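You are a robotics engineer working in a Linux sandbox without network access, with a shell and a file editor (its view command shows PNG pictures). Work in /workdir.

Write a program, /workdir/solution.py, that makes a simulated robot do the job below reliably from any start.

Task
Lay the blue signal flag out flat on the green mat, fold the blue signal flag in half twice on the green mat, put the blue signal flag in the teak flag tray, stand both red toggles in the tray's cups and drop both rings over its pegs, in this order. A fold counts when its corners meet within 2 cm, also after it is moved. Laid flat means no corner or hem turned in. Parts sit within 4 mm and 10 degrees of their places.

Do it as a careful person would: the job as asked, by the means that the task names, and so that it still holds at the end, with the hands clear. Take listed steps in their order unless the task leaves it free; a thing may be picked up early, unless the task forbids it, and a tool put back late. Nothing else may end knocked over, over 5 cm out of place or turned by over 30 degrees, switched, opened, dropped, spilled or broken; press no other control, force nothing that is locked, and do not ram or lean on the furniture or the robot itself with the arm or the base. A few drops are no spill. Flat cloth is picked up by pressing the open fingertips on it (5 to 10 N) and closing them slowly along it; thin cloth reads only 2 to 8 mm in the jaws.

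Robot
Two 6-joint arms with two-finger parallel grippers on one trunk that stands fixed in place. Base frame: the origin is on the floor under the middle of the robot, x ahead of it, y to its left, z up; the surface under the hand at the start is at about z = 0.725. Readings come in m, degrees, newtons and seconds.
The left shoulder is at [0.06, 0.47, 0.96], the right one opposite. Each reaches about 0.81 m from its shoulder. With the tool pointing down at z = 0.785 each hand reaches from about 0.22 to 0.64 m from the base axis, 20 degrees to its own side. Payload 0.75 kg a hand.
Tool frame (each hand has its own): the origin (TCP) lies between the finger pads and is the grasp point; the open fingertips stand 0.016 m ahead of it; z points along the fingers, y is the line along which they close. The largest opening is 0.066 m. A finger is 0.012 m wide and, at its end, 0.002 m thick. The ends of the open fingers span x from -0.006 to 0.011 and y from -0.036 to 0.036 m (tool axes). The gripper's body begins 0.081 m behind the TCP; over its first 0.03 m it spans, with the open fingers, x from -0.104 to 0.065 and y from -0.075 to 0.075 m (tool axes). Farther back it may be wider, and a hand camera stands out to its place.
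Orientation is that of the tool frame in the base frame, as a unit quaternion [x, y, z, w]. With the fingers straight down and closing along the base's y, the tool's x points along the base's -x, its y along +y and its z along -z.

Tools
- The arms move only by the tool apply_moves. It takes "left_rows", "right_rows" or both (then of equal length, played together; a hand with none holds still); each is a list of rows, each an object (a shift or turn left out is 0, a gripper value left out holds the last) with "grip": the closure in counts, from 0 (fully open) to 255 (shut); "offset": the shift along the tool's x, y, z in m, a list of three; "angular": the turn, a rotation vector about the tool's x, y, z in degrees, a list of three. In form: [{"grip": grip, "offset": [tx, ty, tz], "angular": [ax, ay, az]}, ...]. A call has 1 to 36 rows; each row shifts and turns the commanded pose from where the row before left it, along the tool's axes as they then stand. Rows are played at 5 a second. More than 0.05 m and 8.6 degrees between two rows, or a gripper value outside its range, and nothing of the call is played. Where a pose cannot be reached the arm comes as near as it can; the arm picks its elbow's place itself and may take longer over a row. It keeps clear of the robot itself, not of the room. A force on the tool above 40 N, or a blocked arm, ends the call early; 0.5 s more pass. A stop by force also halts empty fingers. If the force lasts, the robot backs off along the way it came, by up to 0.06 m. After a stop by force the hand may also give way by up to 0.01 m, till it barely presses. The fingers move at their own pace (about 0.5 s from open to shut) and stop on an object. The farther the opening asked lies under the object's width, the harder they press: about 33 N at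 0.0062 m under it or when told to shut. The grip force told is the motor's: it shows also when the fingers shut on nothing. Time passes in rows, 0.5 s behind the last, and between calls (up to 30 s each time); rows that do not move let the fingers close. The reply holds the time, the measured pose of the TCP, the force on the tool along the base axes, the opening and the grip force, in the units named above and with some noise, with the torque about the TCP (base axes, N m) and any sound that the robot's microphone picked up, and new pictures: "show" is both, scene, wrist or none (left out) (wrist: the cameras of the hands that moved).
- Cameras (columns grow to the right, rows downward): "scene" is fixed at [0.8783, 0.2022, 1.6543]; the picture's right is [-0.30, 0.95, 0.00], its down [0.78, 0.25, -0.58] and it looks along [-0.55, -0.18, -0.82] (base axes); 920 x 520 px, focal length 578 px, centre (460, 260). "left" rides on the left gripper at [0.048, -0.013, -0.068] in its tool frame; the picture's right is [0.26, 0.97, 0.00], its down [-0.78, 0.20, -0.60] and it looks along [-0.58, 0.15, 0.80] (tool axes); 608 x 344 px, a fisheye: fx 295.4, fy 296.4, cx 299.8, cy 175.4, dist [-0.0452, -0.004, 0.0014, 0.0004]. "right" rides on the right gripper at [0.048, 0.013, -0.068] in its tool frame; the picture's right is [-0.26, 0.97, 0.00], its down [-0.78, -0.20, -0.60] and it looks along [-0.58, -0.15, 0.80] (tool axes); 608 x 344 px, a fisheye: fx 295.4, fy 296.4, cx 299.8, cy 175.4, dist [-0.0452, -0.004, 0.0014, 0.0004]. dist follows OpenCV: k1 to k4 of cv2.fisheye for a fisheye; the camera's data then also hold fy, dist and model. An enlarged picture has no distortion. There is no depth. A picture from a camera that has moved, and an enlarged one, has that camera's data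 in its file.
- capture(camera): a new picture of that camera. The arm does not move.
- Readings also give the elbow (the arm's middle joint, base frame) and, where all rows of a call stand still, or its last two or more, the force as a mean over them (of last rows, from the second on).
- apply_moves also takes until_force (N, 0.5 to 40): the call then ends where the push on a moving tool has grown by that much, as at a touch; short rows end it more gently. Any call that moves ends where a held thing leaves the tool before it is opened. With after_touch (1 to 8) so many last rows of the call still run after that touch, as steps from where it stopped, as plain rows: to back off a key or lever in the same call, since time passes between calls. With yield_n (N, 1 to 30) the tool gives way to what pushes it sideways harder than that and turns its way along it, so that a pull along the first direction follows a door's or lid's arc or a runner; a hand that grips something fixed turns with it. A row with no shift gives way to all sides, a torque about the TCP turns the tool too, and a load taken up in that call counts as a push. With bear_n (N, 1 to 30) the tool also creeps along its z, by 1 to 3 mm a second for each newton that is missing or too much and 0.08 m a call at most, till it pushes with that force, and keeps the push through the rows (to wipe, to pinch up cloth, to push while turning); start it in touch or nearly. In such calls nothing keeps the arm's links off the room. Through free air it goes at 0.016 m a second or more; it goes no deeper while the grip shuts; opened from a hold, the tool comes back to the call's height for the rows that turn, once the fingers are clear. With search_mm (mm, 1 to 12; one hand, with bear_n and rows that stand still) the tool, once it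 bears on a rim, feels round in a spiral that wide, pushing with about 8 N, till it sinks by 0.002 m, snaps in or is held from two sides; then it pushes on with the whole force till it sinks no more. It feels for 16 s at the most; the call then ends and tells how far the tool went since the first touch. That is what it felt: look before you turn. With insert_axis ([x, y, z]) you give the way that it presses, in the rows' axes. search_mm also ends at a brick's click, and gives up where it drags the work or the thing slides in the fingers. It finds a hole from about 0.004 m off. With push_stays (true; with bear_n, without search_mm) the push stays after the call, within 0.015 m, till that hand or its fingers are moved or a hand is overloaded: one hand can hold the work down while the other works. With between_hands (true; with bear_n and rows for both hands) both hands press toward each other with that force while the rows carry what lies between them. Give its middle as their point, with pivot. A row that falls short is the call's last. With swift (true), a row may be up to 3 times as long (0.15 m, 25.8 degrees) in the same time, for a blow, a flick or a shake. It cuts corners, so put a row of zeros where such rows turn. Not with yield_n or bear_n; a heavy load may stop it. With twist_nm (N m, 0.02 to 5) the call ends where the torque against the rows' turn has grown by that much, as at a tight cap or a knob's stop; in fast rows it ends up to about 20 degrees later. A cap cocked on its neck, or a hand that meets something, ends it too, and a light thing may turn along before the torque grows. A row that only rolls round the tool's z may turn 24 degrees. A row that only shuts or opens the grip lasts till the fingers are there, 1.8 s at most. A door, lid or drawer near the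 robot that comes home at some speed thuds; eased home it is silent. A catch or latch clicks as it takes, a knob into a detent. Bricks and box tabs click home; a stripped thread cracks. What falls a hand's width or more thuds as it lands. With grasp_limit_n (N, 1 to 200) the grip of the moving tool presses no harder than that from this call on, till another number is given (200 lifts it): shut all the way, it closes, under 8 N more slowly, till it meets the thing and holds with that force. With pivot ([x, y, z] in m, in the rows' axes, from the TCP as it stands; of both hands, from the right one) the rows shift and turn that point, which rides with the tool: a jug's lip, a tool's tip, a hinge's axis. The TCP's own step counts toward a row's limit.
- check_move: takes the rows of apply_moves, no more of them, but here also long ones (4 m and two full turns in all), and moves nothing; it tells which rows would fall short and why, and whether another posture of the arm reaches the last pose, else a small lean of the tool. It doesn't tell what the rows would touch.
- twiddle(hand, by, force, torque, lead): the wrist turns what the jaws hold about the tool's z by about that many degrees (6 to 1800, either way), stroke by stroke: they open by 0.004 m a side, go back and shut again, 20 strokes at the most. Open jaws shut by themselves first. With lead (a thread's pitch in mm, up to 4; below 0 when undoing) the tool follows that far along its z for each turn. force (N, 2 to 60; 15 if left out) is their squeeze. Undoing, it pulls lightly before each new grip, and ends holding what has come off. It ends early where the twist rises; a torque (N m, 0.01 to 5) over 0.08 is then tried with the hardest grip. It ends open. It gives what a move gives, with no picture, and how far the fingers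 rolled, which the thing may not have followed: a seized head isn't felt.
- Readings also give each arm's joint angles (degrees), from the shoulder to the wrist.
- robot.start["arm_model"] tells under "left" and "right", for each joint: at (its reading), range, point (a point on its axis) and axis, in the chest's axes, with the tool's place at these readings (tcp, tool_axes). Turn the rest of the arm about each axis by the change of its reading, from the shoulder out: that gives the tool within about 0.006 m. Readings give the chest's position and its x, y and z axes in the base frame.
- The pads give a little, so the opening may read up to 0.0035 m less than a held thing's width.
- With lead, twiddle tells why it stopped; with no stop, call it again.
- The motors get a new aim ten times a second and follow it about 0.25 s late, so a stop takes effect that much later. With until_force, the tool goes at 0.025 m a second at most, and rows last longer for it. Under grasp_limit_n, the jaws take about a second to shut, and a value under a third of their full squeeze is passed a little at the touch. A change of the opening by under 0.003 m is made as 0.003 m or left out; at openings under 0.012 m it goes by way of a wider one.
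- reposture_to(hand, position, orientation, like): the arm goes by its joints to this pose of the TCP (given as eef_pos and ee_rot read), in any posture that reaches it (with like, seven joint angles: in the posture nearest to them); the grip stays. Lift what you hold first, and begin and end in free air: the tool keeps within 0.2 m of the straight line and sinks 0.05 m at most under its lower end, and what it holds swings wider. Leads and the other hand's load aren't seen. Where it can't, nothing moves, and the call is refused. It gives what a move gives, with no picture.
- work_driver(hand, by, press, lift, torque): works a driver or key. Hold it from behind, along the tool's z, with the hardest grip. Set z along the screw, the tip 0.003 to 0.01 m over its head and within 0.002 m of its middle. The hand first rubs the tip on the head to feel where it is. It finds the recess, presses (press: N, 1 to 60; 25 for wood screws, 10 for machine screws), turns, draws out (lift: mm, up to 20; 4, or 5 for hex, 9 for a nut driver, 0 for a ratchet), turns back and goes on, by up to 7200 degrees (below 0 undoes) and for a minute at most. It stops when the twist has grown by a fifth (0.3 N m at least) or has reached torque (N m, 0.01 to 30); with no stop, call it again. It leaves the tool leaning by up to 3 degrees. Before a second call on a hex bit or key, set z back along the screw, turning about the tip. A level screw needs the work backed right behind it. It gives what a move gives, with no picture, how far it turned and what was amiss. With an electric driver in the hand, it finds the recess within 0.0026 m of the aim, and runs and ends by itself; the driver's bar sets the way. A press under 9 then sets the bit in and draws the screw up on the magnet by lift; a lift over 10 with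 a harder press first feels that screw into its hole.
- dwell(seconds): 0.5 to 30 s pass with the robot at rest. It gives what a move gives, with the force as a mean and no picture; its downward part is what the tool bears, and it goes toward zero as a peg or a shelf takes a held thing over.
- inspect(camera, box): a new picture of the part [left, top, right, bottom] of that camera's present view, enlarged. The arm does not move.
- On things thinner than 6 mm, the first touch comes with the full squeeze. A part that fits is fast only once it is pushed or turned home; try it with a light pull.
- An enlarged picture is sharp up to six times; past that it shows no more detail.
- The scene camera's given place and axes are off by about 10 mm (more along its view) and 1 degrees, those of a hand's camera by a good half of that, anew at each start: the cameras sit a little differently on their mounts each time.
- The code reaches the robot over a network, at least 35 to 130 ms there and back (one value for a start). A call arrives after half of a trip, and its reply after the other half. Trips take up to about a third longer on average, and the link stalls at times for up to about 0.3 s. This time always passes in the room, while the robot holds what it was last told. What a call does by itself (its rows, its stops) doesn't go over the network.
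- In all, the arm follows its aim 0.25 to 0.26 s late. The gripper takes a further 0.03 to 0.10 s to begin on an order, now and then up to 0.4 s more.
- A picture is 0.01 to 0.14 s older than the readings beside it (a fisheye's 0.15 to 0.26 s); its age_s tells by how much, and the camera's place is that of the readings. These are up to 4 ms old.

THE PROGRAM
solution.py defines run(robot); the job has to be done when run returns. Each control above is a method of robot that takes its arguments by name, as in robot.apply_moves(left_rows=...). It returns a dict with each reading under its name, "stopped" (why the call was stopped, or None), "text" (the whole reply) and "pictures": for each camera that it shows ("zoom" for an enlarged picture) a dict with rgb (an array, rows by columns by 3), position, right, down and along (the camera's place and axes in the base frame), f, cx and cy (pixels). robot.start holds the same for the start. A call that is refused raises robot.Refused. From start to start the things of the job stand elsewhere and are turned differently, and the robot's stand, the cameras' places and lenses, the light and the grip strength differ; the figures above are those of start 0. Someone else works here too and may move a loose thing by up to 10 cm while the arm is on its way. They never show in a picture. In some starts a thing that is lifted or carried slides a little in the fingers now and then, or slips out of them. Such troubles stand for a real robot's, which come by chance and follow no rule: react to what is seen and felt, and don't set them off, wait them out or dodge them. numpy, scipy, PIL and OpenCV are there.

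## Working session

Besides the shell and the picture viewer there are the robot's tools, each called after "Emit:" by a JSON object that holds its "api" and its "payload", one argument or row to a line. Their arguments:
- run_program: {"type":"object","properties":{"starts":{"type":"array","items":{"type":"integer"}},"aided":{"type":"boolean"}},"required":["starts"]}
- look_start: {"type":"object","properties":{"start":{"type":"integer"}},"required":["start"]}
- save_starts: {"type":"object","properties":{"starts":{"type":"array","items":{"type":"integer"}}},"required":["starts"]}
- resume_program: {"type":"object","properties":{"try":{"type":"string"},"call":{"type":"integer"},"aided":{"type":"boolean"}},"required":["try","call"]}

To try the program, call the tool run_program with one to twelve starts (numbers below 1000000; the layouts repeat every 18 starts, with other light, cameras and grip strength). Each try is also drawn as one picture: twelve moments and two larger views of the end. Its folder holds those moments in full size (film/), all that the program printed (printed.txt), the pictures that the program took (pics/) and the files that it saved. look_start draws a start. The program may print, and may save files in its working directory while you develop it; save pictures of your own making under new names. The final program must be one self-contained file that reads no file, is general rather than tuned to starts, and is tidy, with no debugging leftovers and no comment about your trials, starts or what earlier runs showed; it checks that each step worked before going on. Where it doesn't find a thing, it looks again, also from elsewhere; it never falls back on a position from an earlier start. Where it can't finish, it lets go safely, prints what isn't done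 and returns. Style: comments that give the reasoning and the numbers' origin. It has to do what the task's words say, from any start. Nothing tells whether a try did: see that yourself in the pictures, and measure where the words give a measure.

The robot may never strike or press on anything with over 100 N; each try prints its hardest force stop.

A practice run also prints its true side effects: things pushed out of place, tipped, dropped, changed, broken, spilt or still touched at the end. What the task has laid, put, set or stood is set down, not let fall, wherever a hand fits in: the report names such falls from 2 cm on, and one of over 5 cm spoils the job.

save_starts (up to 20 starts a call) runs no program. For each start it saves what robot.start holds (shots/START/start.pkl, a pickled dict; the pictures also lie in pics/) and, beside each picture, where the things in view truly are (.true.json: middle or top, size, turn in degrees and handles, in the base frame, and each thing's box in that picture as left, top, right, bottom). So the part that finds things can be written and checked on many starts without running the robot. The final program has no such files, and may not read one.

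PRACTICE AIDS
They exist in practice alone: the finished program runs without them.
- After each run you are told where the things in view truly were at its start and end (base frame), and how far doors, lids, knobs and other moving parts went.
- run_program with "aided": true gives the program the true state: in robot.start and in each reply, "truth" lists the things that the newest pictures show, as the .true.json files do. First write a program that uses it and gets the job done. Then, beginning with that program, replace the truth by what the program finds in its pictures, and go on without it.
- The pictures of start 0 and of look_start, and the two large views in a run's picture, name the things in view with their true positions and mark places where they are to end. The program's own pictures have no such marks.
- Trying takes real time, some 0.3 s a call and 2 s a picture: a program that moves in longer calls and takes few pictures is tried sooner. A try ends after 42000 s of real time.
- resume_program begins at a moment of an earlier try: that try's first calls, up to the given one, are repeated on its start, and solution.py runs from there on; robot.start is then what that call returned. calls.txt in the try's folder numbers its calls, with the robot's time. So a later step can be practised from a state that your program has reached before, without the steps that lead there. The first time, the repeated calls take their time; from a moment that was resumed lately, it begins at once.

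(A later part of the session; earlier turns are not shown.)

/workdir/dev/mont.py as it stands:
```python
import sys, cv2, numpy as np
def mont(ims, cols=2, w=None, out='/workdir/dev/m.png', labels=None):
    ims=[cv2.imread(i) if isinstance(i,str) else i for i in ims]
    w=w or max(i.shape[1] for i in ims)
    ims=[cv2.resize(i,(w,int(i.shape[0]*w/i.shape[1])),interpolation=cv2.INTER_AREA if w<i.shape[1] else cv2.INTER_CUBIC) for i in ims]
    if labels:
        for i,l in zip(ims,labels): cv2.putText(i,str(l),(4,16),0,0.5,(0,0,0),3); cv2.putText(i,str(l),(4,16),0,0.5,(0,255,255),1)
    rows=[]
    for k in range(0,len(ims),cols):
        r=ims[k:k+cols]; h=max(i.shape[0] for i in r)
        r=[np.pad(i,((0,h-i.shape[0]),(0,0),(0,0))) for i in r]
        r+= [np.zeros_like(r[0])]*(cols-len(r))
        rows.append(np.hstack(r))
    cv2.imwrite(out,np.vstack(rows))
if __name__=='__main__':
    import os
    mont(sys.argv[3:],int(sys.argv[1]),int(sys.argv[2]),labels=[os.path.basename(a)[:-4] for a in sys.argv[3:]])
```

Emit:
{"api": "run_program", "payload": {
  "starts": [216,217,218,219,220,221,222,223,224,228,230,232],
  "aided": true
}}

```text
start 216: the program ran to its end; ended at 152 s after 95 calls; force stops 0; side effects: none; picture: runs/038_start216/film.png
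truly, at the start (base frame, m): blue signal flag middle [0.416, 0.02, 0.732], its own corners [[0.277, 0.141, 0.725], [0.268, -0.113, 0.736], [0.568, -0.105, 0.725], [0.572, 0.09, 0.727]], 63% lying open; green mat top [0.415, 0.005, 0.725], turned -90.0 degrees; teak flag tray inside top [0.408, -0.359, 0.731], turned -66.0 degrees; teak flag tray middle [0.385, -0.369, 0.741], turned -66.0 degrees; flag toggle middle [0.268, 0.445, 0.747], turned 27.0 degrees; halyard ring middle [0.282, 0.4, 0.735], turned -65.0 degrees; flag toggle middle [0.329, 0.341, 0.756], turned -42.0 degrees; halyard ring middle [0.374, 0.336, 0.737], turned -177.0 degrees; toggle board middle [0.314, 0.325, 0.733], turned -98.0 degrees
truly, at the end (base frame, m): blue signal flag middle [0.392, -0.09, 0.731], its own corners [[0.315, -0.01, 0.725], [0.35, -0.01, 0.725], [0.324, -0.033, 0.746], [0.328, -0.047, 0.725]], 21% lying open; green mat top [0.415, 0.005, 0.725], turned -90.0 degrees; teak flag tray inside top [0.424, -0.43, 0.731], turned -67.0 degrees; teak flag tray middle [0.401, -0.44, 0.741], turned -67.0 degrees; flag toggle middle [0.268, 0.445, 0.747], turned 27.0 degrees; halyard ring middle [0.282, 0.4, 0.735], turned -65.0 degrees; flag toggle middle [0.329, 0.341, 0.756], turned -42.0 degrees; halyard ring middle [0.374, 0.336, 0.737], turned -177.0 degrees; toggle board middle [0.314, 0.325, 0.733], turned -98.0 degrees

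start 217: the program ran to its end; ended at 151 s after 81 calls; force stops 0; side effects: none; picture: runs/038_start217/film.png
truly, at the start (base frame, m): blue signal flag middle [0.466, -0.03, 0.732], its own corners [[0.327, 0.091, 0.725], [0.318, -0.163, 0.736], [0.618, -0.155, 0.725], [0.622, 0.04, 0.727]], 63% lying open; green mat top [0.465, -0.045, 0.725], turned -90.0 degrees; teak flag tray inside top [0.512, -0.373, 0.731], turned -96.0 degrees; teak flag tray middle [0.487, -0.371, 0.741], turned -96.0 degrees; flag toggle middle [0.302, 0.32, 0.734], turned 84.0 degrees; halyard ring middle [0.382, 0.382, 0.728], turned -20.0 degrees; flag toggle middle [0.498, 0.3, 0.734], turned -92.0 degrees; halyard ring middle [0.351, 0.215, 0.737], turned 100.0 degrees; toggle board middle [0.394, 0.277, 0.733], turned -94.0 degrees
truly, at the end (base frame, m): blue signal flag middle [0.411, -0.09, 0.729], its own corners [[0.348, 0.002, 0.725], [0.376, 0.014, 0.725], [0.351, 0.0, 0.744], [0.361, -0.033, 0.727]], 20% lying open; green mat top [0.465, -0.045, 0.725], turned -90.0 degrees; teak flag tray inside top [0.51, -0.43, 0.731], turned -96.0 degrees; teak flag tray middle [0.485, -0.427, 0.741], turned -96.0 degrees; flag toggle middle [0.302, 0.32, 0.734], turned 84.0 degrees; halyard ring middle [0.382, 0.382, 0.728], turned -20.0 degrees; flag toggle middle [0.498, 0.3, 0.734], turned -92.0 degrees; halyard ring middle [0.351, 0.215, 0.737], turned 100.0 degrees; toggle board middle [0.394, 0.277, 0.733], turned -94.0 degrees

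start 218: the program ran to its end; ended at 142 s after 89 calls; force stops 0; side effects: none; picture: runs/038_start218/film.png
truly, at the start (base frame, m): blue signal flag middle [0.416, 0.07, 0.732], its own corners [[0.277, 0.191, 0.725], [0.268, -0.063, 0.736], [0.568, -0.055, 0.725], [0.572, 0.14, 0.727]], 63% lying open; green mat top [0.415, 0.055, 0.725], turned -90.0 degrees; teak flag tray inside top [0.47, -0.278, 0.731], turned -106.0 degrees; teak flag tray middle [0.446, -0.271, 0.741], turned -106.0 degrees; flag toggle middle [0.272, 0.475, 0.747], turned -56.0 degrees; halyard ring middle [0.261, 0.421, 0.728], turned -168.0 degrees; flag toggle middle [0.381, 0.326, 0.756], turned -105.0 degrees; halyard ring middle [0.289, 0.363, 0.737], turned -153.0 degrees; toggle board middle [0.35, 0.385, 0.733], turned -90.0 degrees
truly, at the end (base frame, m): blue signal flag middle [0.394, 0.028, 0.741], its own corners [[0.314, 0.108, 0.725], [0.474, 0.099, 0.735], [0.355, 0.087, 0.737], [0.374, 0.076, 0.741]], 19% lying open; green mat top [0.415, 0.055, 0.725], turned -90.0 degrees; teak flag tray inside top [0.473, -0.419, 0.731], turned -106.0 degrees; teak flag tray middle [0.449, -0.412, 0.741], turned -106.0 degrees; flag toggle middle [0.272, 0.475, 0.747], turned -56.0 degrees; halyard ring middle [0.261, 0.421, 0.728], turned -168.0 degrees; flag toggle middle [0.381, 0.326, 0.756], turned -105.0 degrees; halyard ring middle [0.289, 0.363, 0.737], turned -153.0 degrees; toggle board middle [0.35, 0.385, 0.733], turned -90.0 degrees

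start 219: the program ran to its end; ended at 146 s after 86 calls; force stops 0; side effects: none; picture: runs/038_start219/film.png
truly, at the start (base frame, m): blue signal flag middle [0.416, -0.03, 0.732], its own corners [[0.277, 0.091, 0.725], [0.268, -0.163, 0.736], [0.568, -0.155, 0.725], [0.572, 0.04, 0.727]], 63% lying open; green mat top [0.415, -0.045, 0.725], turned -90.0 degrees; teak flag tray inside top [0.394, -0.436, 0.731], turned -101.0 degrees; teak flag tray middle [0.369, -0.431, 0.741], turned -101.0 degrees; flag toggle middle [0.297, 0.31, 0.734], turned -86.0 degrees; halyard ring middle [0.353, 0.386, 0.728], turned -95.0 degrees; flag toggle middle [0.429, 0.309, 0.756], turned 125.0 degrees; halyard ring middle [0.327, 0.241, 0.737], turned 90.0 degrees; toggle board middle [0.389, 0.27, 0.733], turned -91.0 degrees
truly, at the end (base frame, m): blue signal flag middle [0.394, -0.082, 0.731], its own corners [[0.34, 0.016, 0.725], [0.337, 0.016, 0.726], [0.323, -0.028, 0.744], [0.372, -0.03, 0.725]], 22% lying open; green mat top [0.415, -0.045, 0.725], turned -90.0 degrees; teak flag tray inside top [0.429, -0.448, 0.731], turned -101.0 degrees; teak flag tray middle [0.404, -0.443, 0.741], turned -101.0 degrees; flag toggle middle [0.297, 0.31, 0.734], turned -86.0 degrees; halyard ring middle [0.353, 0.386, 0.728], turned -95.0 degrees; flag toggle middle [0.429, 0.309, 0.756], turned 125.0 degrees; halyard ring middle [0.327, 0.241, 0.737], turned 90.0 degrees; toggle board middle [0.389, 0.27, 0.733], turned -91.0 degrees

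start 220: the program ran to its end; ended at 148 s after 84 calls; force stops 0; side effects: none; picture: runs/038_start220/film.png
truly, at the start (base frame, m): blue signal flag middle [0.416, -0.03, 0.732], its own corners [[0.277, 0.091, 0.725], [0.268, -0.163, 0.736], [0.568, -0.155, 0.725], [0.572, 0.04, 0.727]], 63% lying open; green mat top [0.415, -0.045, 0.725], turned -90.0 degrees; teak flag tray inside top [0.422, -0.342, 0.731], turned -88.0 degrees; teak flag tray middle [0.397, -0.343, 0.741], turned -88.0 degrees; flag toggle middle [0.364, 0.338, 0.756], turned -177.0 degrees; halyard ring middle [0.373, 0.386, 0.728], turned -152.0 degrees; flag toggle middle [0.33, 0.276, 0.756], turned 63.0 degrees; halyard ring middle [0.31, 0.213, 0.737], turned 137.0 degrees; toggle board middle [0.345, 0.278, 0.733], turned -84.0 degrees
truly, at the end (base frame, m): blue signal flag middle [0.404, -0.062, 0.736], its own corners [[0.409, 0.014, 0.726], [0.444, 0.03, 0.74], [0.327, 0.004, 0.733], [0.354, -0.022, 0.73]], 21% lying open; green mat top [0.415, -0.045, 0.725], turned -90.0 degrees; teak flag tray inside top [0.422, -0.417, 0.731], turned -89.0 degrees; teak flag tray middle [0.397, -0.418, 0.741], turned -89.0 degrees; flag toggle middle [0.364, 0.338, 0.756], turned -177.0 degrees; halyard ring middle [0.373, 0.386, 0.728], turned -152.0 degrees; flag toggle middle [0.33, 0.276, 0.756], turned 63.0 degrees; halyard ring middle [0.31, 0.213, 0.737], turned 137.0 degrees; toggle board middle [0.345, 0.278, 0.733], turned -84.0 degrees

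start 221: the program ran to its end; ended at 146 s after 80 calls; force stops 0; side effects: none; picture: runs/038_start221/film.png
truly, at the start (base frame, m): blue signal flag middle [0.416, -0.03, 0.732], its own corners [[0.277, 0.091, 0.725], [0.268, -0.163, 0.736], [0.568, -0.155, 0.725], [0.572, 0.04, 0.727]], 63% lying open; green mat top [0.415, -0.045, 0.725], turned -90.0 degrees; teak flag tray inside top [0.41, -0.312, 0.731], turned -85.0 degrees; teak flag tray middle [0.385, -0.314, 0.741], turned -85.0 degrees; flag toggle middle [0.276, 0.396, 0.747], turned 141.0 degrees; halyard ring middle [0.334, 0.378, 0.728], turned -102.0 degrees; flag toggle middle [0.368, 0.281, 0.756], turned 175.0 degrees; halyard ring middle [0.416, 0.356, 0.734], turned -18.0 degrees; toggle board middle [0.35, 0.285, 0.733], turned -90.0 degrees
truly, at the end (base frame, m): blue signal flag middle [0.385, -0.08, 0.732], its own corners [[0.307, 0.01, 0.732], [0.325, 0.001, 0.729], [0.329, 0.001, 0.73], [0.325, -0.03, 0.725]], 22% lying open; green mat top [0.415, -0.045, 0.725], turned -90.0 degrees; teak flag tray inside top [0.412, -0.413, 0.731], turned -85.0 degrees; teak flag tray middle [0.387, -0.415, 0.741], turned -85.0 degrees; flag toggle middle [0.276, 0.396, 0.747], turned 141.0 degrees; halyard ring middle [0.334, 0.378, 0.728], turned -102.0 degrees; flag toggle middle [0.368, 0.281, 0.756], turned 175.0 degrees; halyard ring middle [0.416, 0.356, 0.734], turned -18.0 degrees; toggle board middle [0.35, 0.285, 0.733], turned -90.0 degrees

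start 222: the program ran to its end; ended at 161 s after 100 calls; force stops 0; side effects: none; picture: runs/038_start222/film.png
truly, at the start (base frame, m): blue signal flag middle [0.416, -0.03, 0.732], its own corners [[0.277, 0.091, 0.725], [0.268, -0.163, 0.736], [0.568, -0.155, 0.725], [0.572, 0.04, 0.727]], 63% lying open; green mat top [0.415, -0.045, 0.725], turned -90.0 degrees; teak flag tray inside top [0.438, -0.355, 0.731], turned -107.0 degrees; teak flag tray middle [0.414, -0.348, 0.741], turned -107.0 degrees; flag toggle middle [0.255, 0.336, 0.734], turned 96.0 degrees; halyard ring middle [0.384, 0.367, 0.728], turned 154.0 degrees; flag toggle middle [0.446, 0.286, 0.734], turned 96.0 degrees; halyard ring middle [0.39, 0.223, 0.737], turned 133.0 degrees; toggle board middle [0.35, 0.285, 0.733], turned -90.0 degrees
truly, at the end (base frame, m): blue signal flag middle [0.389, -0.08, 0.729], its own corners [[0.314, -0.001, 0.725], [0.325, 0.022, 0.725], [0.322, 0.019, 0.732], [0.388, -0.069, 0.725]], 22% lying open; green mat top [0.415, -0.045, 0.725], turned -90.0 degrees; teak flag tray inside top [0.439, -0.459, 0.731], turned -107.0 degrees; teak flag tray middle [0.416, -0.451, 0.741], turned -107.0 degrees; flag toggle middle [0.255, 0.336, 0.734], turned 96.0 degrees; halyard ring middle [0.384, 0.367, 0.728], turned 154.0 degrees; flag toggle middle [0.446, 0.286, 0.734], turned 96.0 degrees; halyard ring middle [0.39, 0.223, 0.737], turned 133.0 degrees; toggle board middle [0.35, 0.285, 0.733], turned -90.0 degrees

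start 223: the program ran to its end; ended at 160 s after 95 calls; force stops 1, the hardest at 40 N; side effects: none; picture: runs/038_start223/film.png
truly, at the start (base frame, m): blue signal flag middle [0.416, 0.07, 0.733], its own corners [[0.277, 0.192, 0.725], [0.267, -0.061, 0.735], [0.565, -0.05, 0.743], [0.572, 0.14, 0.727]], 62% lying open; green mat top [0.415, 0.055, 0.725], turned -90.0 degrees; teak flag tray inside top [0.468, -0.207, 0.731], turned -70.0 degrees; teak flag tray middle [0.445, -0.216, 0.741], turned -70.0 degrees; flag toggle middle [0.323, 0.516, 0.747], turned -12.0 degrees; halyard ring middle [0.268, 0.481, 0.728], turned -68.0 degrees; flag toggle middle [0.355, 0.326, 0.756], turned 142.0 degrees; halyard ring middle [0.403, 0.383, 0.737], turned -159.0 degrees; toggle board middle [0.352, 0.358, 0.733], turned -88.0 degrees
truly, at the end (base frame, m): blue signal flag middle [0.395, -0.003, 0.73], its own corners [[0.326, 0.09, 0.725], [0.343, 0.089, 0.726], [0.35, 0.09, 0.725], [0.344, 0.049, 0.733]], 21% lying open; green mat top [0.415, 0.055, 0.725], turned -90.0 degrees; teak flag tray inside top [0.469, -0.373, 0.731], turned -70.0 degrees; teak flag tray middle [0.445, -0.382, 0.741], turned -70.0 degrees; flag toggle middle [0.323, 0.516, 0.747], turned -12.0 degrees; halyard ring middle [0.268, 0.481, 0.728], turned -68.0 degrees; flag toggle middle [0.355, 0.326, 0.756], turned 142.0 degrees; halyard ring middle [0.403, 0.383, 0.737], turned -159.0 degrees; toggle board middle [0.352, 0.358, 0.733], turned -88.0 degrees

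start 224: the program ran to its end; ended at 148 s after 89 calls; force stops 0; side effects: none; picture: runs/038_start224/film.png
truly, at the start (base frame, m): blue signal flag middle [0.416, -0.03, 0.732], its own corners [[0.277, 0.091, 0.725], [0.268, -0.163, 0.736], [0.568, -0.155, 0.725], [0.572, 0.04, 0.727]], 63% lying open; green mat top [0.415, -0.045, 0.725], turned -90.0 degrees; teak flag tray inside top [0.459, -0.347, 0.731], turned -100.0 degrees; teak flag tray middle [0.434, -0.343, 0.741], turned -100.0 degrees; flag toggle middle [0.34, 0.346, 0.756], turned -167.0 degrees; halyard ring middle [0.254, 0.368, 0.728], turned -29.0 degrees; flag toggle middle [0.36, 0.224, 0.756], turned -50.0 degrees; halyard ring middle [0.286, 0.218, 0.735], turned -90.0 degrees; toggle board middle [0.35, 0.285, 0.733], turned -90.0 degrees
truly, at the end (base frame, m): blue signal flag middle [0.39, -0.081, 0.73], its own corners [[0.319, 0.007, 0.725], [0.343, -0.003, 0.729], [0.333, -0.01, 0.765], [0.321, -0.005, 0.725]], 23% lying open; green mat top [0.415, -0.045, 0.725], turned -90.0 degrees; teak flag tray inside top [0.456, -0.44, 0.731], turned -98.0 degrees; teak flag tray middle [0.432, -0.437, 0.741], turned -98.0 degrees; flag toggle middle [0.34, 0.346, 0.756], turned -167.0 degrees; halyard ring middle [0.254, 0.368, 0.728], turned -29.0 degrees; flag toggle middle [0.36, 0.224, 0.756], turned -50.0 degrees; halyard ring middle [0.286, 0.218, 0.735], turned -90.0 degrees; toggle board middle [0.35, 0.285, 0.733], turned -90.0 degrees

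start 228: the program ran to its end; ended at 154 s after 91 calls; force stops 0; side effects: none; picture: runs/038_start228/film.png
truly, at the start (base frame, m): blue signal flag middle [0.416, 0.12, 0.732], its own corners [[0.277, 0.241, 0.725], [0.268, -0.013, 0.736], [0.568, -0.005, 0.725], [0.572, 0.19, 0.727]], 63% lying open; green mat top [0.415, 0.105, 0.725], turned -90.0 degrees; teak flag tray inside top [0.432, -0.278, 0.731], turned -93.0 degrees; teak flag tray middle [0.407, -0.277, 0.741], turned -93.0 degrees; flag toggle middle [0.259, 0.498, 0.747], turned 37.0 degrees; halyard ring middle [0.362, 0.527, 0.728], turned -75.0 degrees; flag toggle middle [0.326, 0.372, 0.756], turned 173.0 degrees; halyard ring middle [0.32, 0.439, 0.737], turned 144.0 degrees; toggle board middle [0.35, 0.435, 0.733], turned -90.0 degrees
truly, at the end (base frame, m): blue signal flag middle [0.399, 0.053, 0.729], its own corners [[0.332, 0.154, 0.725], [0.341, 0.144, 0.726], [0.335, 0.135, 0.726], [0.38, 0.096, 0.727]], 20% lying open; green mat top [0.415, 0.105, 0.725], turned -90.0 degrees; teak flag tray inside top [0.429, -0.338, 0.731], turned -93.0 degrees; teak flag tray middle [0.404, -0.336, 0.741], turned -93.0 degrees; flag toggle middle [0.259, 0.498, 0.747], turned 37.0 degrees; halyard ring middle [0.362, 0.527, 0.728], turned -75.0 degrees; flag toggle middle [0.326, 0.372, 0.756], turned 173.0 degrees; halyard ring middle [0.32, 0.439, 0.737], turned 144.0 degrees; toggle board middle [0.35, 0.435, 0.733], turned -90.0 degrees

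start 230: the program ran to its end; ended at 153 s after 94 calls; force stops 0; side effects: none; picture: runs/038_start230/film.png
truly, at the start (base frame, m): blue signal flag middle [0.466, -0.08, 0.732], its own corners [[0.327, 0.041, 0.725], [0.318, -0.213, 0.736], [0.618, -0.205, 0.725], [0.622, -0.01, 0.727]], 63% lying open; green mat top [0.465, -0.095, 0.725], turned -90.0 degrees; teak flag tray inside top [0.493, -0.411, 0.731], turned -72.0 degrees; teak flag tray middle [0.469, -0.418, 0.741], turned -72.0 degrees; flag toggle middle [0.437, 0.36, 0.747], turned -60.0 degrees; halyard ring middle [0.351, 0.316, 0.728], turned 21.0 degrees; flag toggle middle [0.305, 0.219, 0.734], turned 82.0 degrees; halyard ring middle [0.39, 0.246, 0.741], turned 167.0 degrees; toggle board middle [0.4, 0.235, 0.733], turned -90.0 degrees
truly, at the end (base frame, m): blue signal flag middle [0.402, -0.081, 0.732], its own corners [[0.377, 0.02, 0.725], [0.402, 0.01, 0.729], [0.311, -0.028, 0.736], [0.384, -0.055, 0.728]], 21% lying open; green mat top [0.465, -0.095, 0.725], turned -90.0 degrees; teak flag tray inside top [0.488, -0.452, 0.731], turned -73.0 degrees; teak flag tray middle [0.464, -0.459, 0.741], turned -73.0 degrees; flag toggle middle [0.437, 0.36, 0.747], turned -60.0 degrees; halyard ring middle [0.351, 0.316, 0.728], turned 21.0 degrees; flag toggle middle [0.305, 0.219, 0.734], turned 82.0 degrees; halyard ring middle [0.39, 0.246, 0.741], turned 167.0 degrees; toggle board middle [0.4, 0.235, 0.733], turned -90.0 degrees

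start 232: the program ran to its end; ended at 147 s after 92 calls; force stops 0; side effects: none; picture: runs/038_start232/film.png
truly, at the start (base frame, m): blue signal flag middle [0.416, 0.12, 0.732], its own corners [[0.277, 0.241, 0.725], [0.268, -0.013, 0.736], [0.568, -0.005, 0.725], [0.572, 0.19, 0.727]], 63% lying open; green mat top [0.415, 0.105, 0.725], turned -90.0 degrees; teak flag tray inside top [0.39, -0.242, 0.731], turned -84.0 degrees; teak flag tray middle [0.365, -0.245, 0.741], turned -84.0 degrees; flag toggle middle [0.323, 0.539, 0.747], turned 119.0 degrees; halyard ring middle [0.299, 0.465, 0.742], turned 133.0 degrees; flag toggle middle [0.326, 0.34, 0.734], turned 2.0 degrees; halyard ring middle [0.318, 0.403, 0.744], turned -90.0 degrees; toggle board middle [0.35, 0.435, 0.733], turned -90.0 degrees
truly, at the end (base frame, m): blue signal flag middle [0.391, 0.075, 0.737], its own corners [[0.425, 0.107, 0.725], [0.463, 0.182, 0.748], [0.287, 0.096, 0.725], [0.339, 0.139, 0.73]], 21% lying open; green mat top [0.415, 0.105, 0.725], turned -90.0 degrees; teak flag tray inside top [0.411, -0.337, 0.731], turned -83.0 degrees; teak flag tray middle [0.386, -0.34, 0.741], turned -83.0 degrees; flag toggle middle [0.323, 0.539, 0.747], turned 119.0 degrees; halyard ring middle [0.299, 0.465, 0.742], turned 133.0 degrees; flag toggle middle [0.326, 0.34, 0.734], turned 2.0 degrees; halyard ring middle [0.318, 0.403, 0.744], turned -90.0 degrees; toggle board middle [0.35, 0.435, 0.733], turned -90.0 degrees
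```

```bash
cd /workdir; for s in 216 217 218 219 220 221 222 223 224 228 230 232; do d=runs/038_start$s; echo "== $s $(grep -h '^mode' $d/log.txt | sed 's/.*delta/delta/') $(grep -h '^P free' $d/log.txt | cut -c14-70)"; grep -h -E '^Q ' $d/log.txt | grep -v FOLD2 | awk '{print "   ",$2,$5,$8,$12}'; grep -h -E 'STOP|TROUB' $d/log.txt; done
```

```text
== 216 delta=-5  L short/in/z [2, 10] [2, 11] R [7, -3] [0, 0] at [450, 1
    hang 65 [[4,7,45],[-8,5,38],[5,-37,45],[0,26,60]] 0.946
    pre0 48 [[2,11,4],[-4,13,3],[10,-33,0],[-7,9,11]] 0.77
    fast0 48 [[10,8,3],[-13,17,4],[3,-28,0],[1,4,12]] 0.771
    fast180 51 [[-9,11,4],[7,26,0],[-2,-12,25],[5,-25,0]] 0.765
    pre180 38 [[-12,12,0],[15,15,0],[-5,-7,23],[3,-21,0]] 0.764
    glide180 39 [[-12,14,0],[17,14,0],[-7,-8,22],[2,-22,0]] 0.769
    now180 44 [[-14,14,0],[22,14,0],[-5,-7,23],[-1,-22,0]] 0.767
== 217 delta=0  L short/in/z [-2, 9] [3, 13] R [0, -1] [0, 0] at [435, 1
    hang 65 [[1,3,43],[-15,7,32],[7,-36,43],[7,26,64]] 0.949
    fast0 32 [[5,0,4],[-18,14,7],[7,-6,0],[4,-8,12]] 0.766
    pre0 29 [[4,2,5],[-15,11,8],[4,-4,0],[6,-9,12]] 0.764
    fast180 44 [[-8,4,0],[15,16,0],[-6,4,17],[-1,-25,0]] 0.77
    pre180 42 [[-10,4,0],[17,16,0],[-8,3,17],[1,-22,0]] 0.767
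    glide180 48 [[-10,6,0],[15,18,0],[-10,5,19],[5,-28,3]] 0.77
    now180 50 [[-11,6,0],[18,18,0],[-8,4,19],[2,-29,3]] 0.767
== 218 delta=5  L short/in/z [1, 13] [3, 12] R [6, -4] [0, 0] at [442, 2
    hang 71 [[14,-1,38],[-26,-5,33],[-5,-27,39],[17,33,71]] 0.947
    pre0 95 [[-7,34,0],[-41,10,0],[11,-5,4],[37,-40,23]] 0.774
    fast0 131 [[-25,56,0],[-69,15,4],[46,-29,4],[48,-43,18]] 0.776
    pre180 202 [[-86,-29,4],[108,26,18],[-22,7,24],[1,-6,17]] 0.785
    fast180 189 [[-81,2,3],[107,14,15],[-19,-3,13],[-7,-15,11]] 0.783
    now180 177 [[-76,11,1],[100,14,15],[-18,0,12],[-5,-25,10]] 0.782
    glide180 164 [[-67,16,1],[96,8,14],[-23,-6,15],[-4,-18,16]] 0.78
== 219 delta=-5  L short/in/z [7, 11] [3, 14] R [10, -3] [0, 0] at [447, 
    hang 80 [[-2,8,42],[2,1,44],[5,-44,53],[-4,35,64]] 0.954
    fast0 29 [[-3,8,8],[4,3,5],[12,-11,1],[-12,0,14]] 0.766
    pre0 57 [[-5,20,2],[9,5,1],[10,-35,0],[-14,10,16]] 0.76
    pre180 61 [[0,24,0],[-14,19,0],[-19,-22,17],[33,-20,1]] 0.771
    fast180 60 [[-2,24,0],[-11,20,1],[-20,-22,17],[32,-22,0]] 0.771
    now180 57 [[-3,24,0],[-8,20,1],[-19,-22,18],[29,-23,0]] 0.771
    glide180 58 [[-3,22,0],[-6,22,1],[-20,-22,19],[29,-24,0]] 0.769
== 220 delta=0  L short/in/z [17, 3] [3, 12] R [10, 2] [0, 1] at [464, 1
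    hang 80 [[11,13,50],[0,4,46],[-8,-49,64],[-4,31,58]] 0.946
    pre0 106 [[16,23,2],[-1,32,3],[-17,-73,0],[4,18,9]] 0.779
    fast0 74 [[-17,28,0],[-38,9,0],[29,-23,2],[27,-13,12]] 0.766
    fast180 110 [[27,13,0],[53,22,24],[-52,-10,14],[-27,-26,0]] 0.77
    pre180 126 [[33,6,0],[61,16,26],[-63,-2,15],[-31,-20,0]] 0.775
    glide180 119 [[29,9,0],[58,23,16],[-58,-4,16],[-28,-29,5]] 0.764
    now180 121 [[26,8,3],[60,24,17],[-57,-4,10],[-30,-29,5]] 0.761
== 221 delta=5  L short/in/z [2, 12] [3, 15] R [16, -6] [0, 0] at [445, 
    hang 61 [[10,3,35],[-4,-1,49],[-10,-30,48],[4,29,54]] 0.943
    fast0 31 [[10,14,3],[-5,-5,0],[-11,-8,0],[6,-2,15]] 0.765
    pre0 35 [[14,14,0],[-11,-2,3],[-15,-7,1],[12,-5,16]] 0.76
    fast180 45 [[-11,17,7],[-2,3,7],[8,6,7],[5,-25,0]] 0.761
    pre180 43 [[-12,14,13],[1,5,8],[5,5,8],[7,-23,0]] 0.76
    glide180 44 [[-15,14,7],[5,7,5],[9,7,5],[2,-27,0]] 0.763
    now180 44 [[-15,14,7],[5,5,4],[7,5,5],[4,-25,0]] 0.761
== 222 delta=-5  L short/in/z [6, 8] [3, 13] R [3, 0] [0, 1] at [447, 177
    hang 62 [[4,11,60],[-2,-1,41],[2,-32,44],[-5,22,73]] 0.944
    pre0 35 [[6,1,21],[3,10,31],[-2,-6,0],[-7,-4,26]] 0.756
    fast0 26 [[6,-6,5],[2,8,11],[-1,10,0],[-5,-11,14]] 0.754
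    pre180 37 [[-6,-9,0],[4,15,0],[3,14,15],[-2,-20,0]] 0.756
    fast180 37 [[-5,-7,0],[4,16,0],[2,13,10],[-1,-21,0]] 0.764
    now180 39 [[-7,-7,0],[6,16,0],[4,13,12],[-4,-22,0]] 0.756
    glide180 110 [[-24,5,0],[-12,29,0],[-15,26,8],[51,-61,0]] 0.757
== 223 delta=0  L short/in/z [11, 10] [3, 14] R [9, -1] [0, 0] at [445, 
    hang 82 [[3,16,41],[5,-20,48],[0,-38,50],[-9,43,56]] 0.943
    fast0 17 [[5,9,4],[2,-5,1],[-1,-5,0],[-7,0,12]] 0.755
    pre0 17 [[6,9,4],[2,-5,0],[-6,-3,0],[-4,-2,13]] 0.754
    pre180 35 [[-5,11,0],[-10,3,1],[3,7,1],[11,-20,0]] 0.753
    fast180 33 [[-10,8,0],[-3,4,1],[6,6,1],[8,-20,0]] 0.755
    now180 35 [[-10,8,0],[-4,5,1],[7,8,0],[8,-22,0]] 0.771
    glide180 45 [[-14,10,0],[3,8,1],[9,11,2],[4,-30,8]] 0.76
   STOP 20.2 stopped in row 15 (right hand): the force on the tool passed its limit
== 224 delta=5  L short/in/z [0, 10] [2, 11] R [-10, -20] [0, 0] at [447
    hang 86 [[11,8,41],[-12,-1,53],[-4,-43,26],[5,35,61]] 0.942
    pre0 56 [[14,17,6],[-17,6,1],[-6,-34,0],[8,10,12]] 0.772
    fast0 55 [[11,19,7],[-14,7,2],[-4,-33,0],[7,8,13]] 0.77
    fast180 46 [[-5,14,0],[10,2,3],[0,-15,35],[-5,0,0]] 0.763
    pre180 46 [[-9,10,0],[13,0,4],[3,-8,41],[-8,-2,0]] 0.766
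    glide180 48 [[-9,10,0],[13,1,3],[4,-10,41],[-7,-2,0]] 0.766
    now180 44 [[-10,10,0],[13,0,4],[3,-7,39],[-8,-2,0]] 0.765
== 228 delta=-5  L short/in/z [7, 8] [3, 14] R [9, 0] [0, 0] at [450, 263
    hang 71 [[-3,4,42],[6,-14,60],[7,-29,65],[-10,40,61]] 0.949
    fast0 37 [[-1,16,2],[-1,-5,0],[11,-19,1],[-9,7,15]] 0.765
    pre0 30 [[1,15,2],[-1,-6,0],[7,-14,0],[-8,6,14]] 0.763
    fast180 32 [[-4,14,0],[-4,2,1],[-5,-2,2],[14,-13,0]] 0.762
    pre180 32 [[-6,14,0],[0,3,3],[-3,-4,4],[10,-14,0]] 0.753
    glide180 118 [[-24,28,0],[-14,18,1],[-21,9,1],[59,-56,1]] 0.758
    now180 75 [[-15,22,0],[-6,12,1],[-13,3,1],[33,-35,2]] 0.762
== 230 delta=0  L short/in/z [-5, 10] [4, 13] R [-19, -19] [0, 0] at [43
    hang 56 [[-5,-1,51],[-7,-4,59],[18,-20,40],[-5,25,65]] 0.955
    pre0 59 [[-5,14,11],[-9,12,20],[22,-30,0],[-7,6,37]] 0.762
    fast0 47 [[-1,8,7],[-12,9,12],[22,-21,0],[-10,5,14]] 0.759
    pre180 62 [[-5,13,0],[12,15,0],[-33,-17,15],[27,-12,0]] 0.756
    fast180 88 [[2,20,0],[27,18,0],[-50,-22,13],[21,-17,0]] 0.763
    now180 96 [[4,23,0],[34,16,0],[-54,-21,13],[15,-18,0]] 0.763
    glide180 99 [[9,32,0],[34,24,3],[-57,-14,11],[16,-41,4]] 0.765
== 232 delta=5  L short/in/z [9, 15] [2, 19] R [11, 0] [0, 0] at [446, 2
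    hang 78 [[-16,0,31],[20,-6,76],[19,-28,81],[-21,34,56]] 0.95
    fast0 78 [[-18,34,1],[17,-15,7],[24,-32,1],[-22,12,20]] 0.757
    pre0 123 [[-52,-21,0],[-35,32,0],[68,-35,5],[19,23,12]] 0.768
    pre180 169 [[45,-39,0],[74,51,20],[-78,-21,1],[-42,8,0]] 0.771
    fast180 186 [[42,-30,0],[81,52,20],[-84,-31,0],[-39,8,7]] 0.767
    now180 191 [[44,-27,0],[83,52,20],[-87,-32,0],[-40,8,8]] 0.767
    glide180 195 [[47,-25,0],[81,53,23],[-91,-37,0],[-37,8,8]] 0.769
```

```bash
cd /workdir; for s in 216 217 218 219 220 221 222 223 224 228 230 232; do d=runs/038_start$s; grep -h -E '^S flat=True' $d/log.txt | cut -c12-110;  done; grep -h PINCH runs/038_start*/log.txt | cut -c1-150; python3 dev/mont.py 3 608 runs/038_start{216,217,219}/s05_sidesl.jpg runs/038_start{216,217,219}/s03_sidesl.jpg
```

```text
 t47 C [[271,185,0],[272,-182,9],[571,-185,0],[568,185,13]] d03 297 d12 299 MAX 476 open 1.0 top 0.
 t35 C [[280,175,0],[278,-192,11],[577,-202,0],[580,168,13]] d03 300 d12 299 MAX 480 open 1.0 top 0
 t41 C [[270,211,0],[270,-158,12],[568,-163,0],[569,202,13]] d03 299 d12 298 MAX 478 open 1.0 top 0
 t41 C [[268,171,0],[271,-196,10],[569,-197,0],[567,168,12]] d03 299 d12 298 MAX 475 open 1.0 top 0
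 t35 C [[268,171,0],[272,-196,10],[572,-197,0],[567,172,13]] d03 299 d12 300 MAX 477 open 1.0 top 0
 t34 C [[269,169,0],[276,-201,11],[576,-201,0],[568,173,12]] d03 299 d12 300 MAX 481 open 1.0 top 0
 t34 C [[269,170,0],[274,-198,10],[573,-196,0],[568,169,12]] d03 299 d12 299 MAX 476 open 1.0 top 0
 t48 C [[268,209,0],[274,-159,17],[571,-162,0],[567,207,13]] d03 299 d12 298 MAX 479 open 1.0 top 0
 t43 C [[270,168,0],[276,-198,14],[575,-193,0],[569,167,12]] d03 299 d12 299 MAX 473 open 0.99 top 
 t36 C [[272,267,0],[270,-106,12],[569,-111,0],[568,260,12]] d03 296 d12 299 MAX 481 open 1.0 top 0
 t39 C [[278,133,0],[279,-241,11],[579,-243,0],[572,133,11]] d03 294 d12 300 MAX 482 open 1.0 top 0
 t34 C [[274,265,0],[269,-109,11],[568,-114,0],[573,253,14]] d03 300 d12 299 MAX 480 open 1.0 top 0
PINCH l w1.8 aim [0, 4, 0] d [128, 116] r w1.8 aim [-3, -2, 0] d [136, 118]
PINCH l w1.7 aim [-3, 6, 1] d [113, 109] r w1.7 aim [-2, -1, 0] d [125, 117]
PINCH l w2.7 aim [-2, 1, 1] d [114, 127] r w1.5 aim [-2, 0, 1] d [132, 114]
PINCH l w1.9 aim [-1, 3, 0] d [125, 118] r w1.9 aim [-4, -5, 1] d [135, 118]
PINCH l w1.8 aim [0, -2, 1] d [131, 117] r w4.3 aim [-1, -2, 1] d [134, 120]
PINCH l w1.7 aim [-1, 2, 0] d [128, 116] r w1.5 aim [0, 0, 1] d [135, 119]
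PINCH l w1.9 aim [0, 8, 1] d [127, 118] r w1.9 aim [-1, -4, 2] d [131, 117]
PINCH l w1.6 aim [-1, 0, 0] d [127, 116] r w1.8 aim [-1, -2, 1] d [128, 118]
PINCH l w1.8 aim [0, -1, 0] d [126, 117] r w2.0 aim [-1, -2, 2] d [133, 120]
PINCH l w1.8 aim [0, 2, 0] d [124, 116] r w1.8 aim [1, 0, 1] d [126, 114]
PINCH l w1.9 aim [-4, 6, 0] d [111, 113] r w1.8 aim [-1, -2, 0] d [124, 106]
PINCH l w2.0 aim [1, 4, 1] d [124, 119] r w1.8 aim [-2, 2, 1] d [134, 116][ WARN:0@0.013] global loadsave.cpp:275 findDecoder imread_('runs/038_start219/s05_sidesl.jpg'): can't open/read file: check file path/integrity
[ WARN:0@0.015] global loadsave.cpp:275 findDecoder imread_('runs/038_start219/s03_sidesl.jpg'): can't open/read file: check file path/integrity
Traceback (most recent call last):
  File "/workdir/dev/mont.py", line 17, in <module>
    mont(sys.argv[3:],int(sys.argv[1]),int(sys.argv[2]),labels=[os.path.basename(a)[:-4] for a in sys.argv[3:]])
    ~~~~^^^^^^^^^^^^^^^^^^^^^^^^^^^^^^^^^^^^^^^^^^^^^^^^^^^^^^^^^^^^^^^^^^^^^^^^^^^^^^^^^^^^^^^^^^^^^^^^^^^^^^^^
  File "/workdir/dev/mont.py", line 5, in mont
    ims=[cv2.resize(i,(w,int(i.shape[0]*w/i.shape[1])),interpolation=cv2.INTER_AREA if w<i.shape[1] else cv2.INTER_CUBIC) for i in ims]
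                             ^^^^^^^
AttributeError: 'NoneType' object has no attribute 'shape'
```

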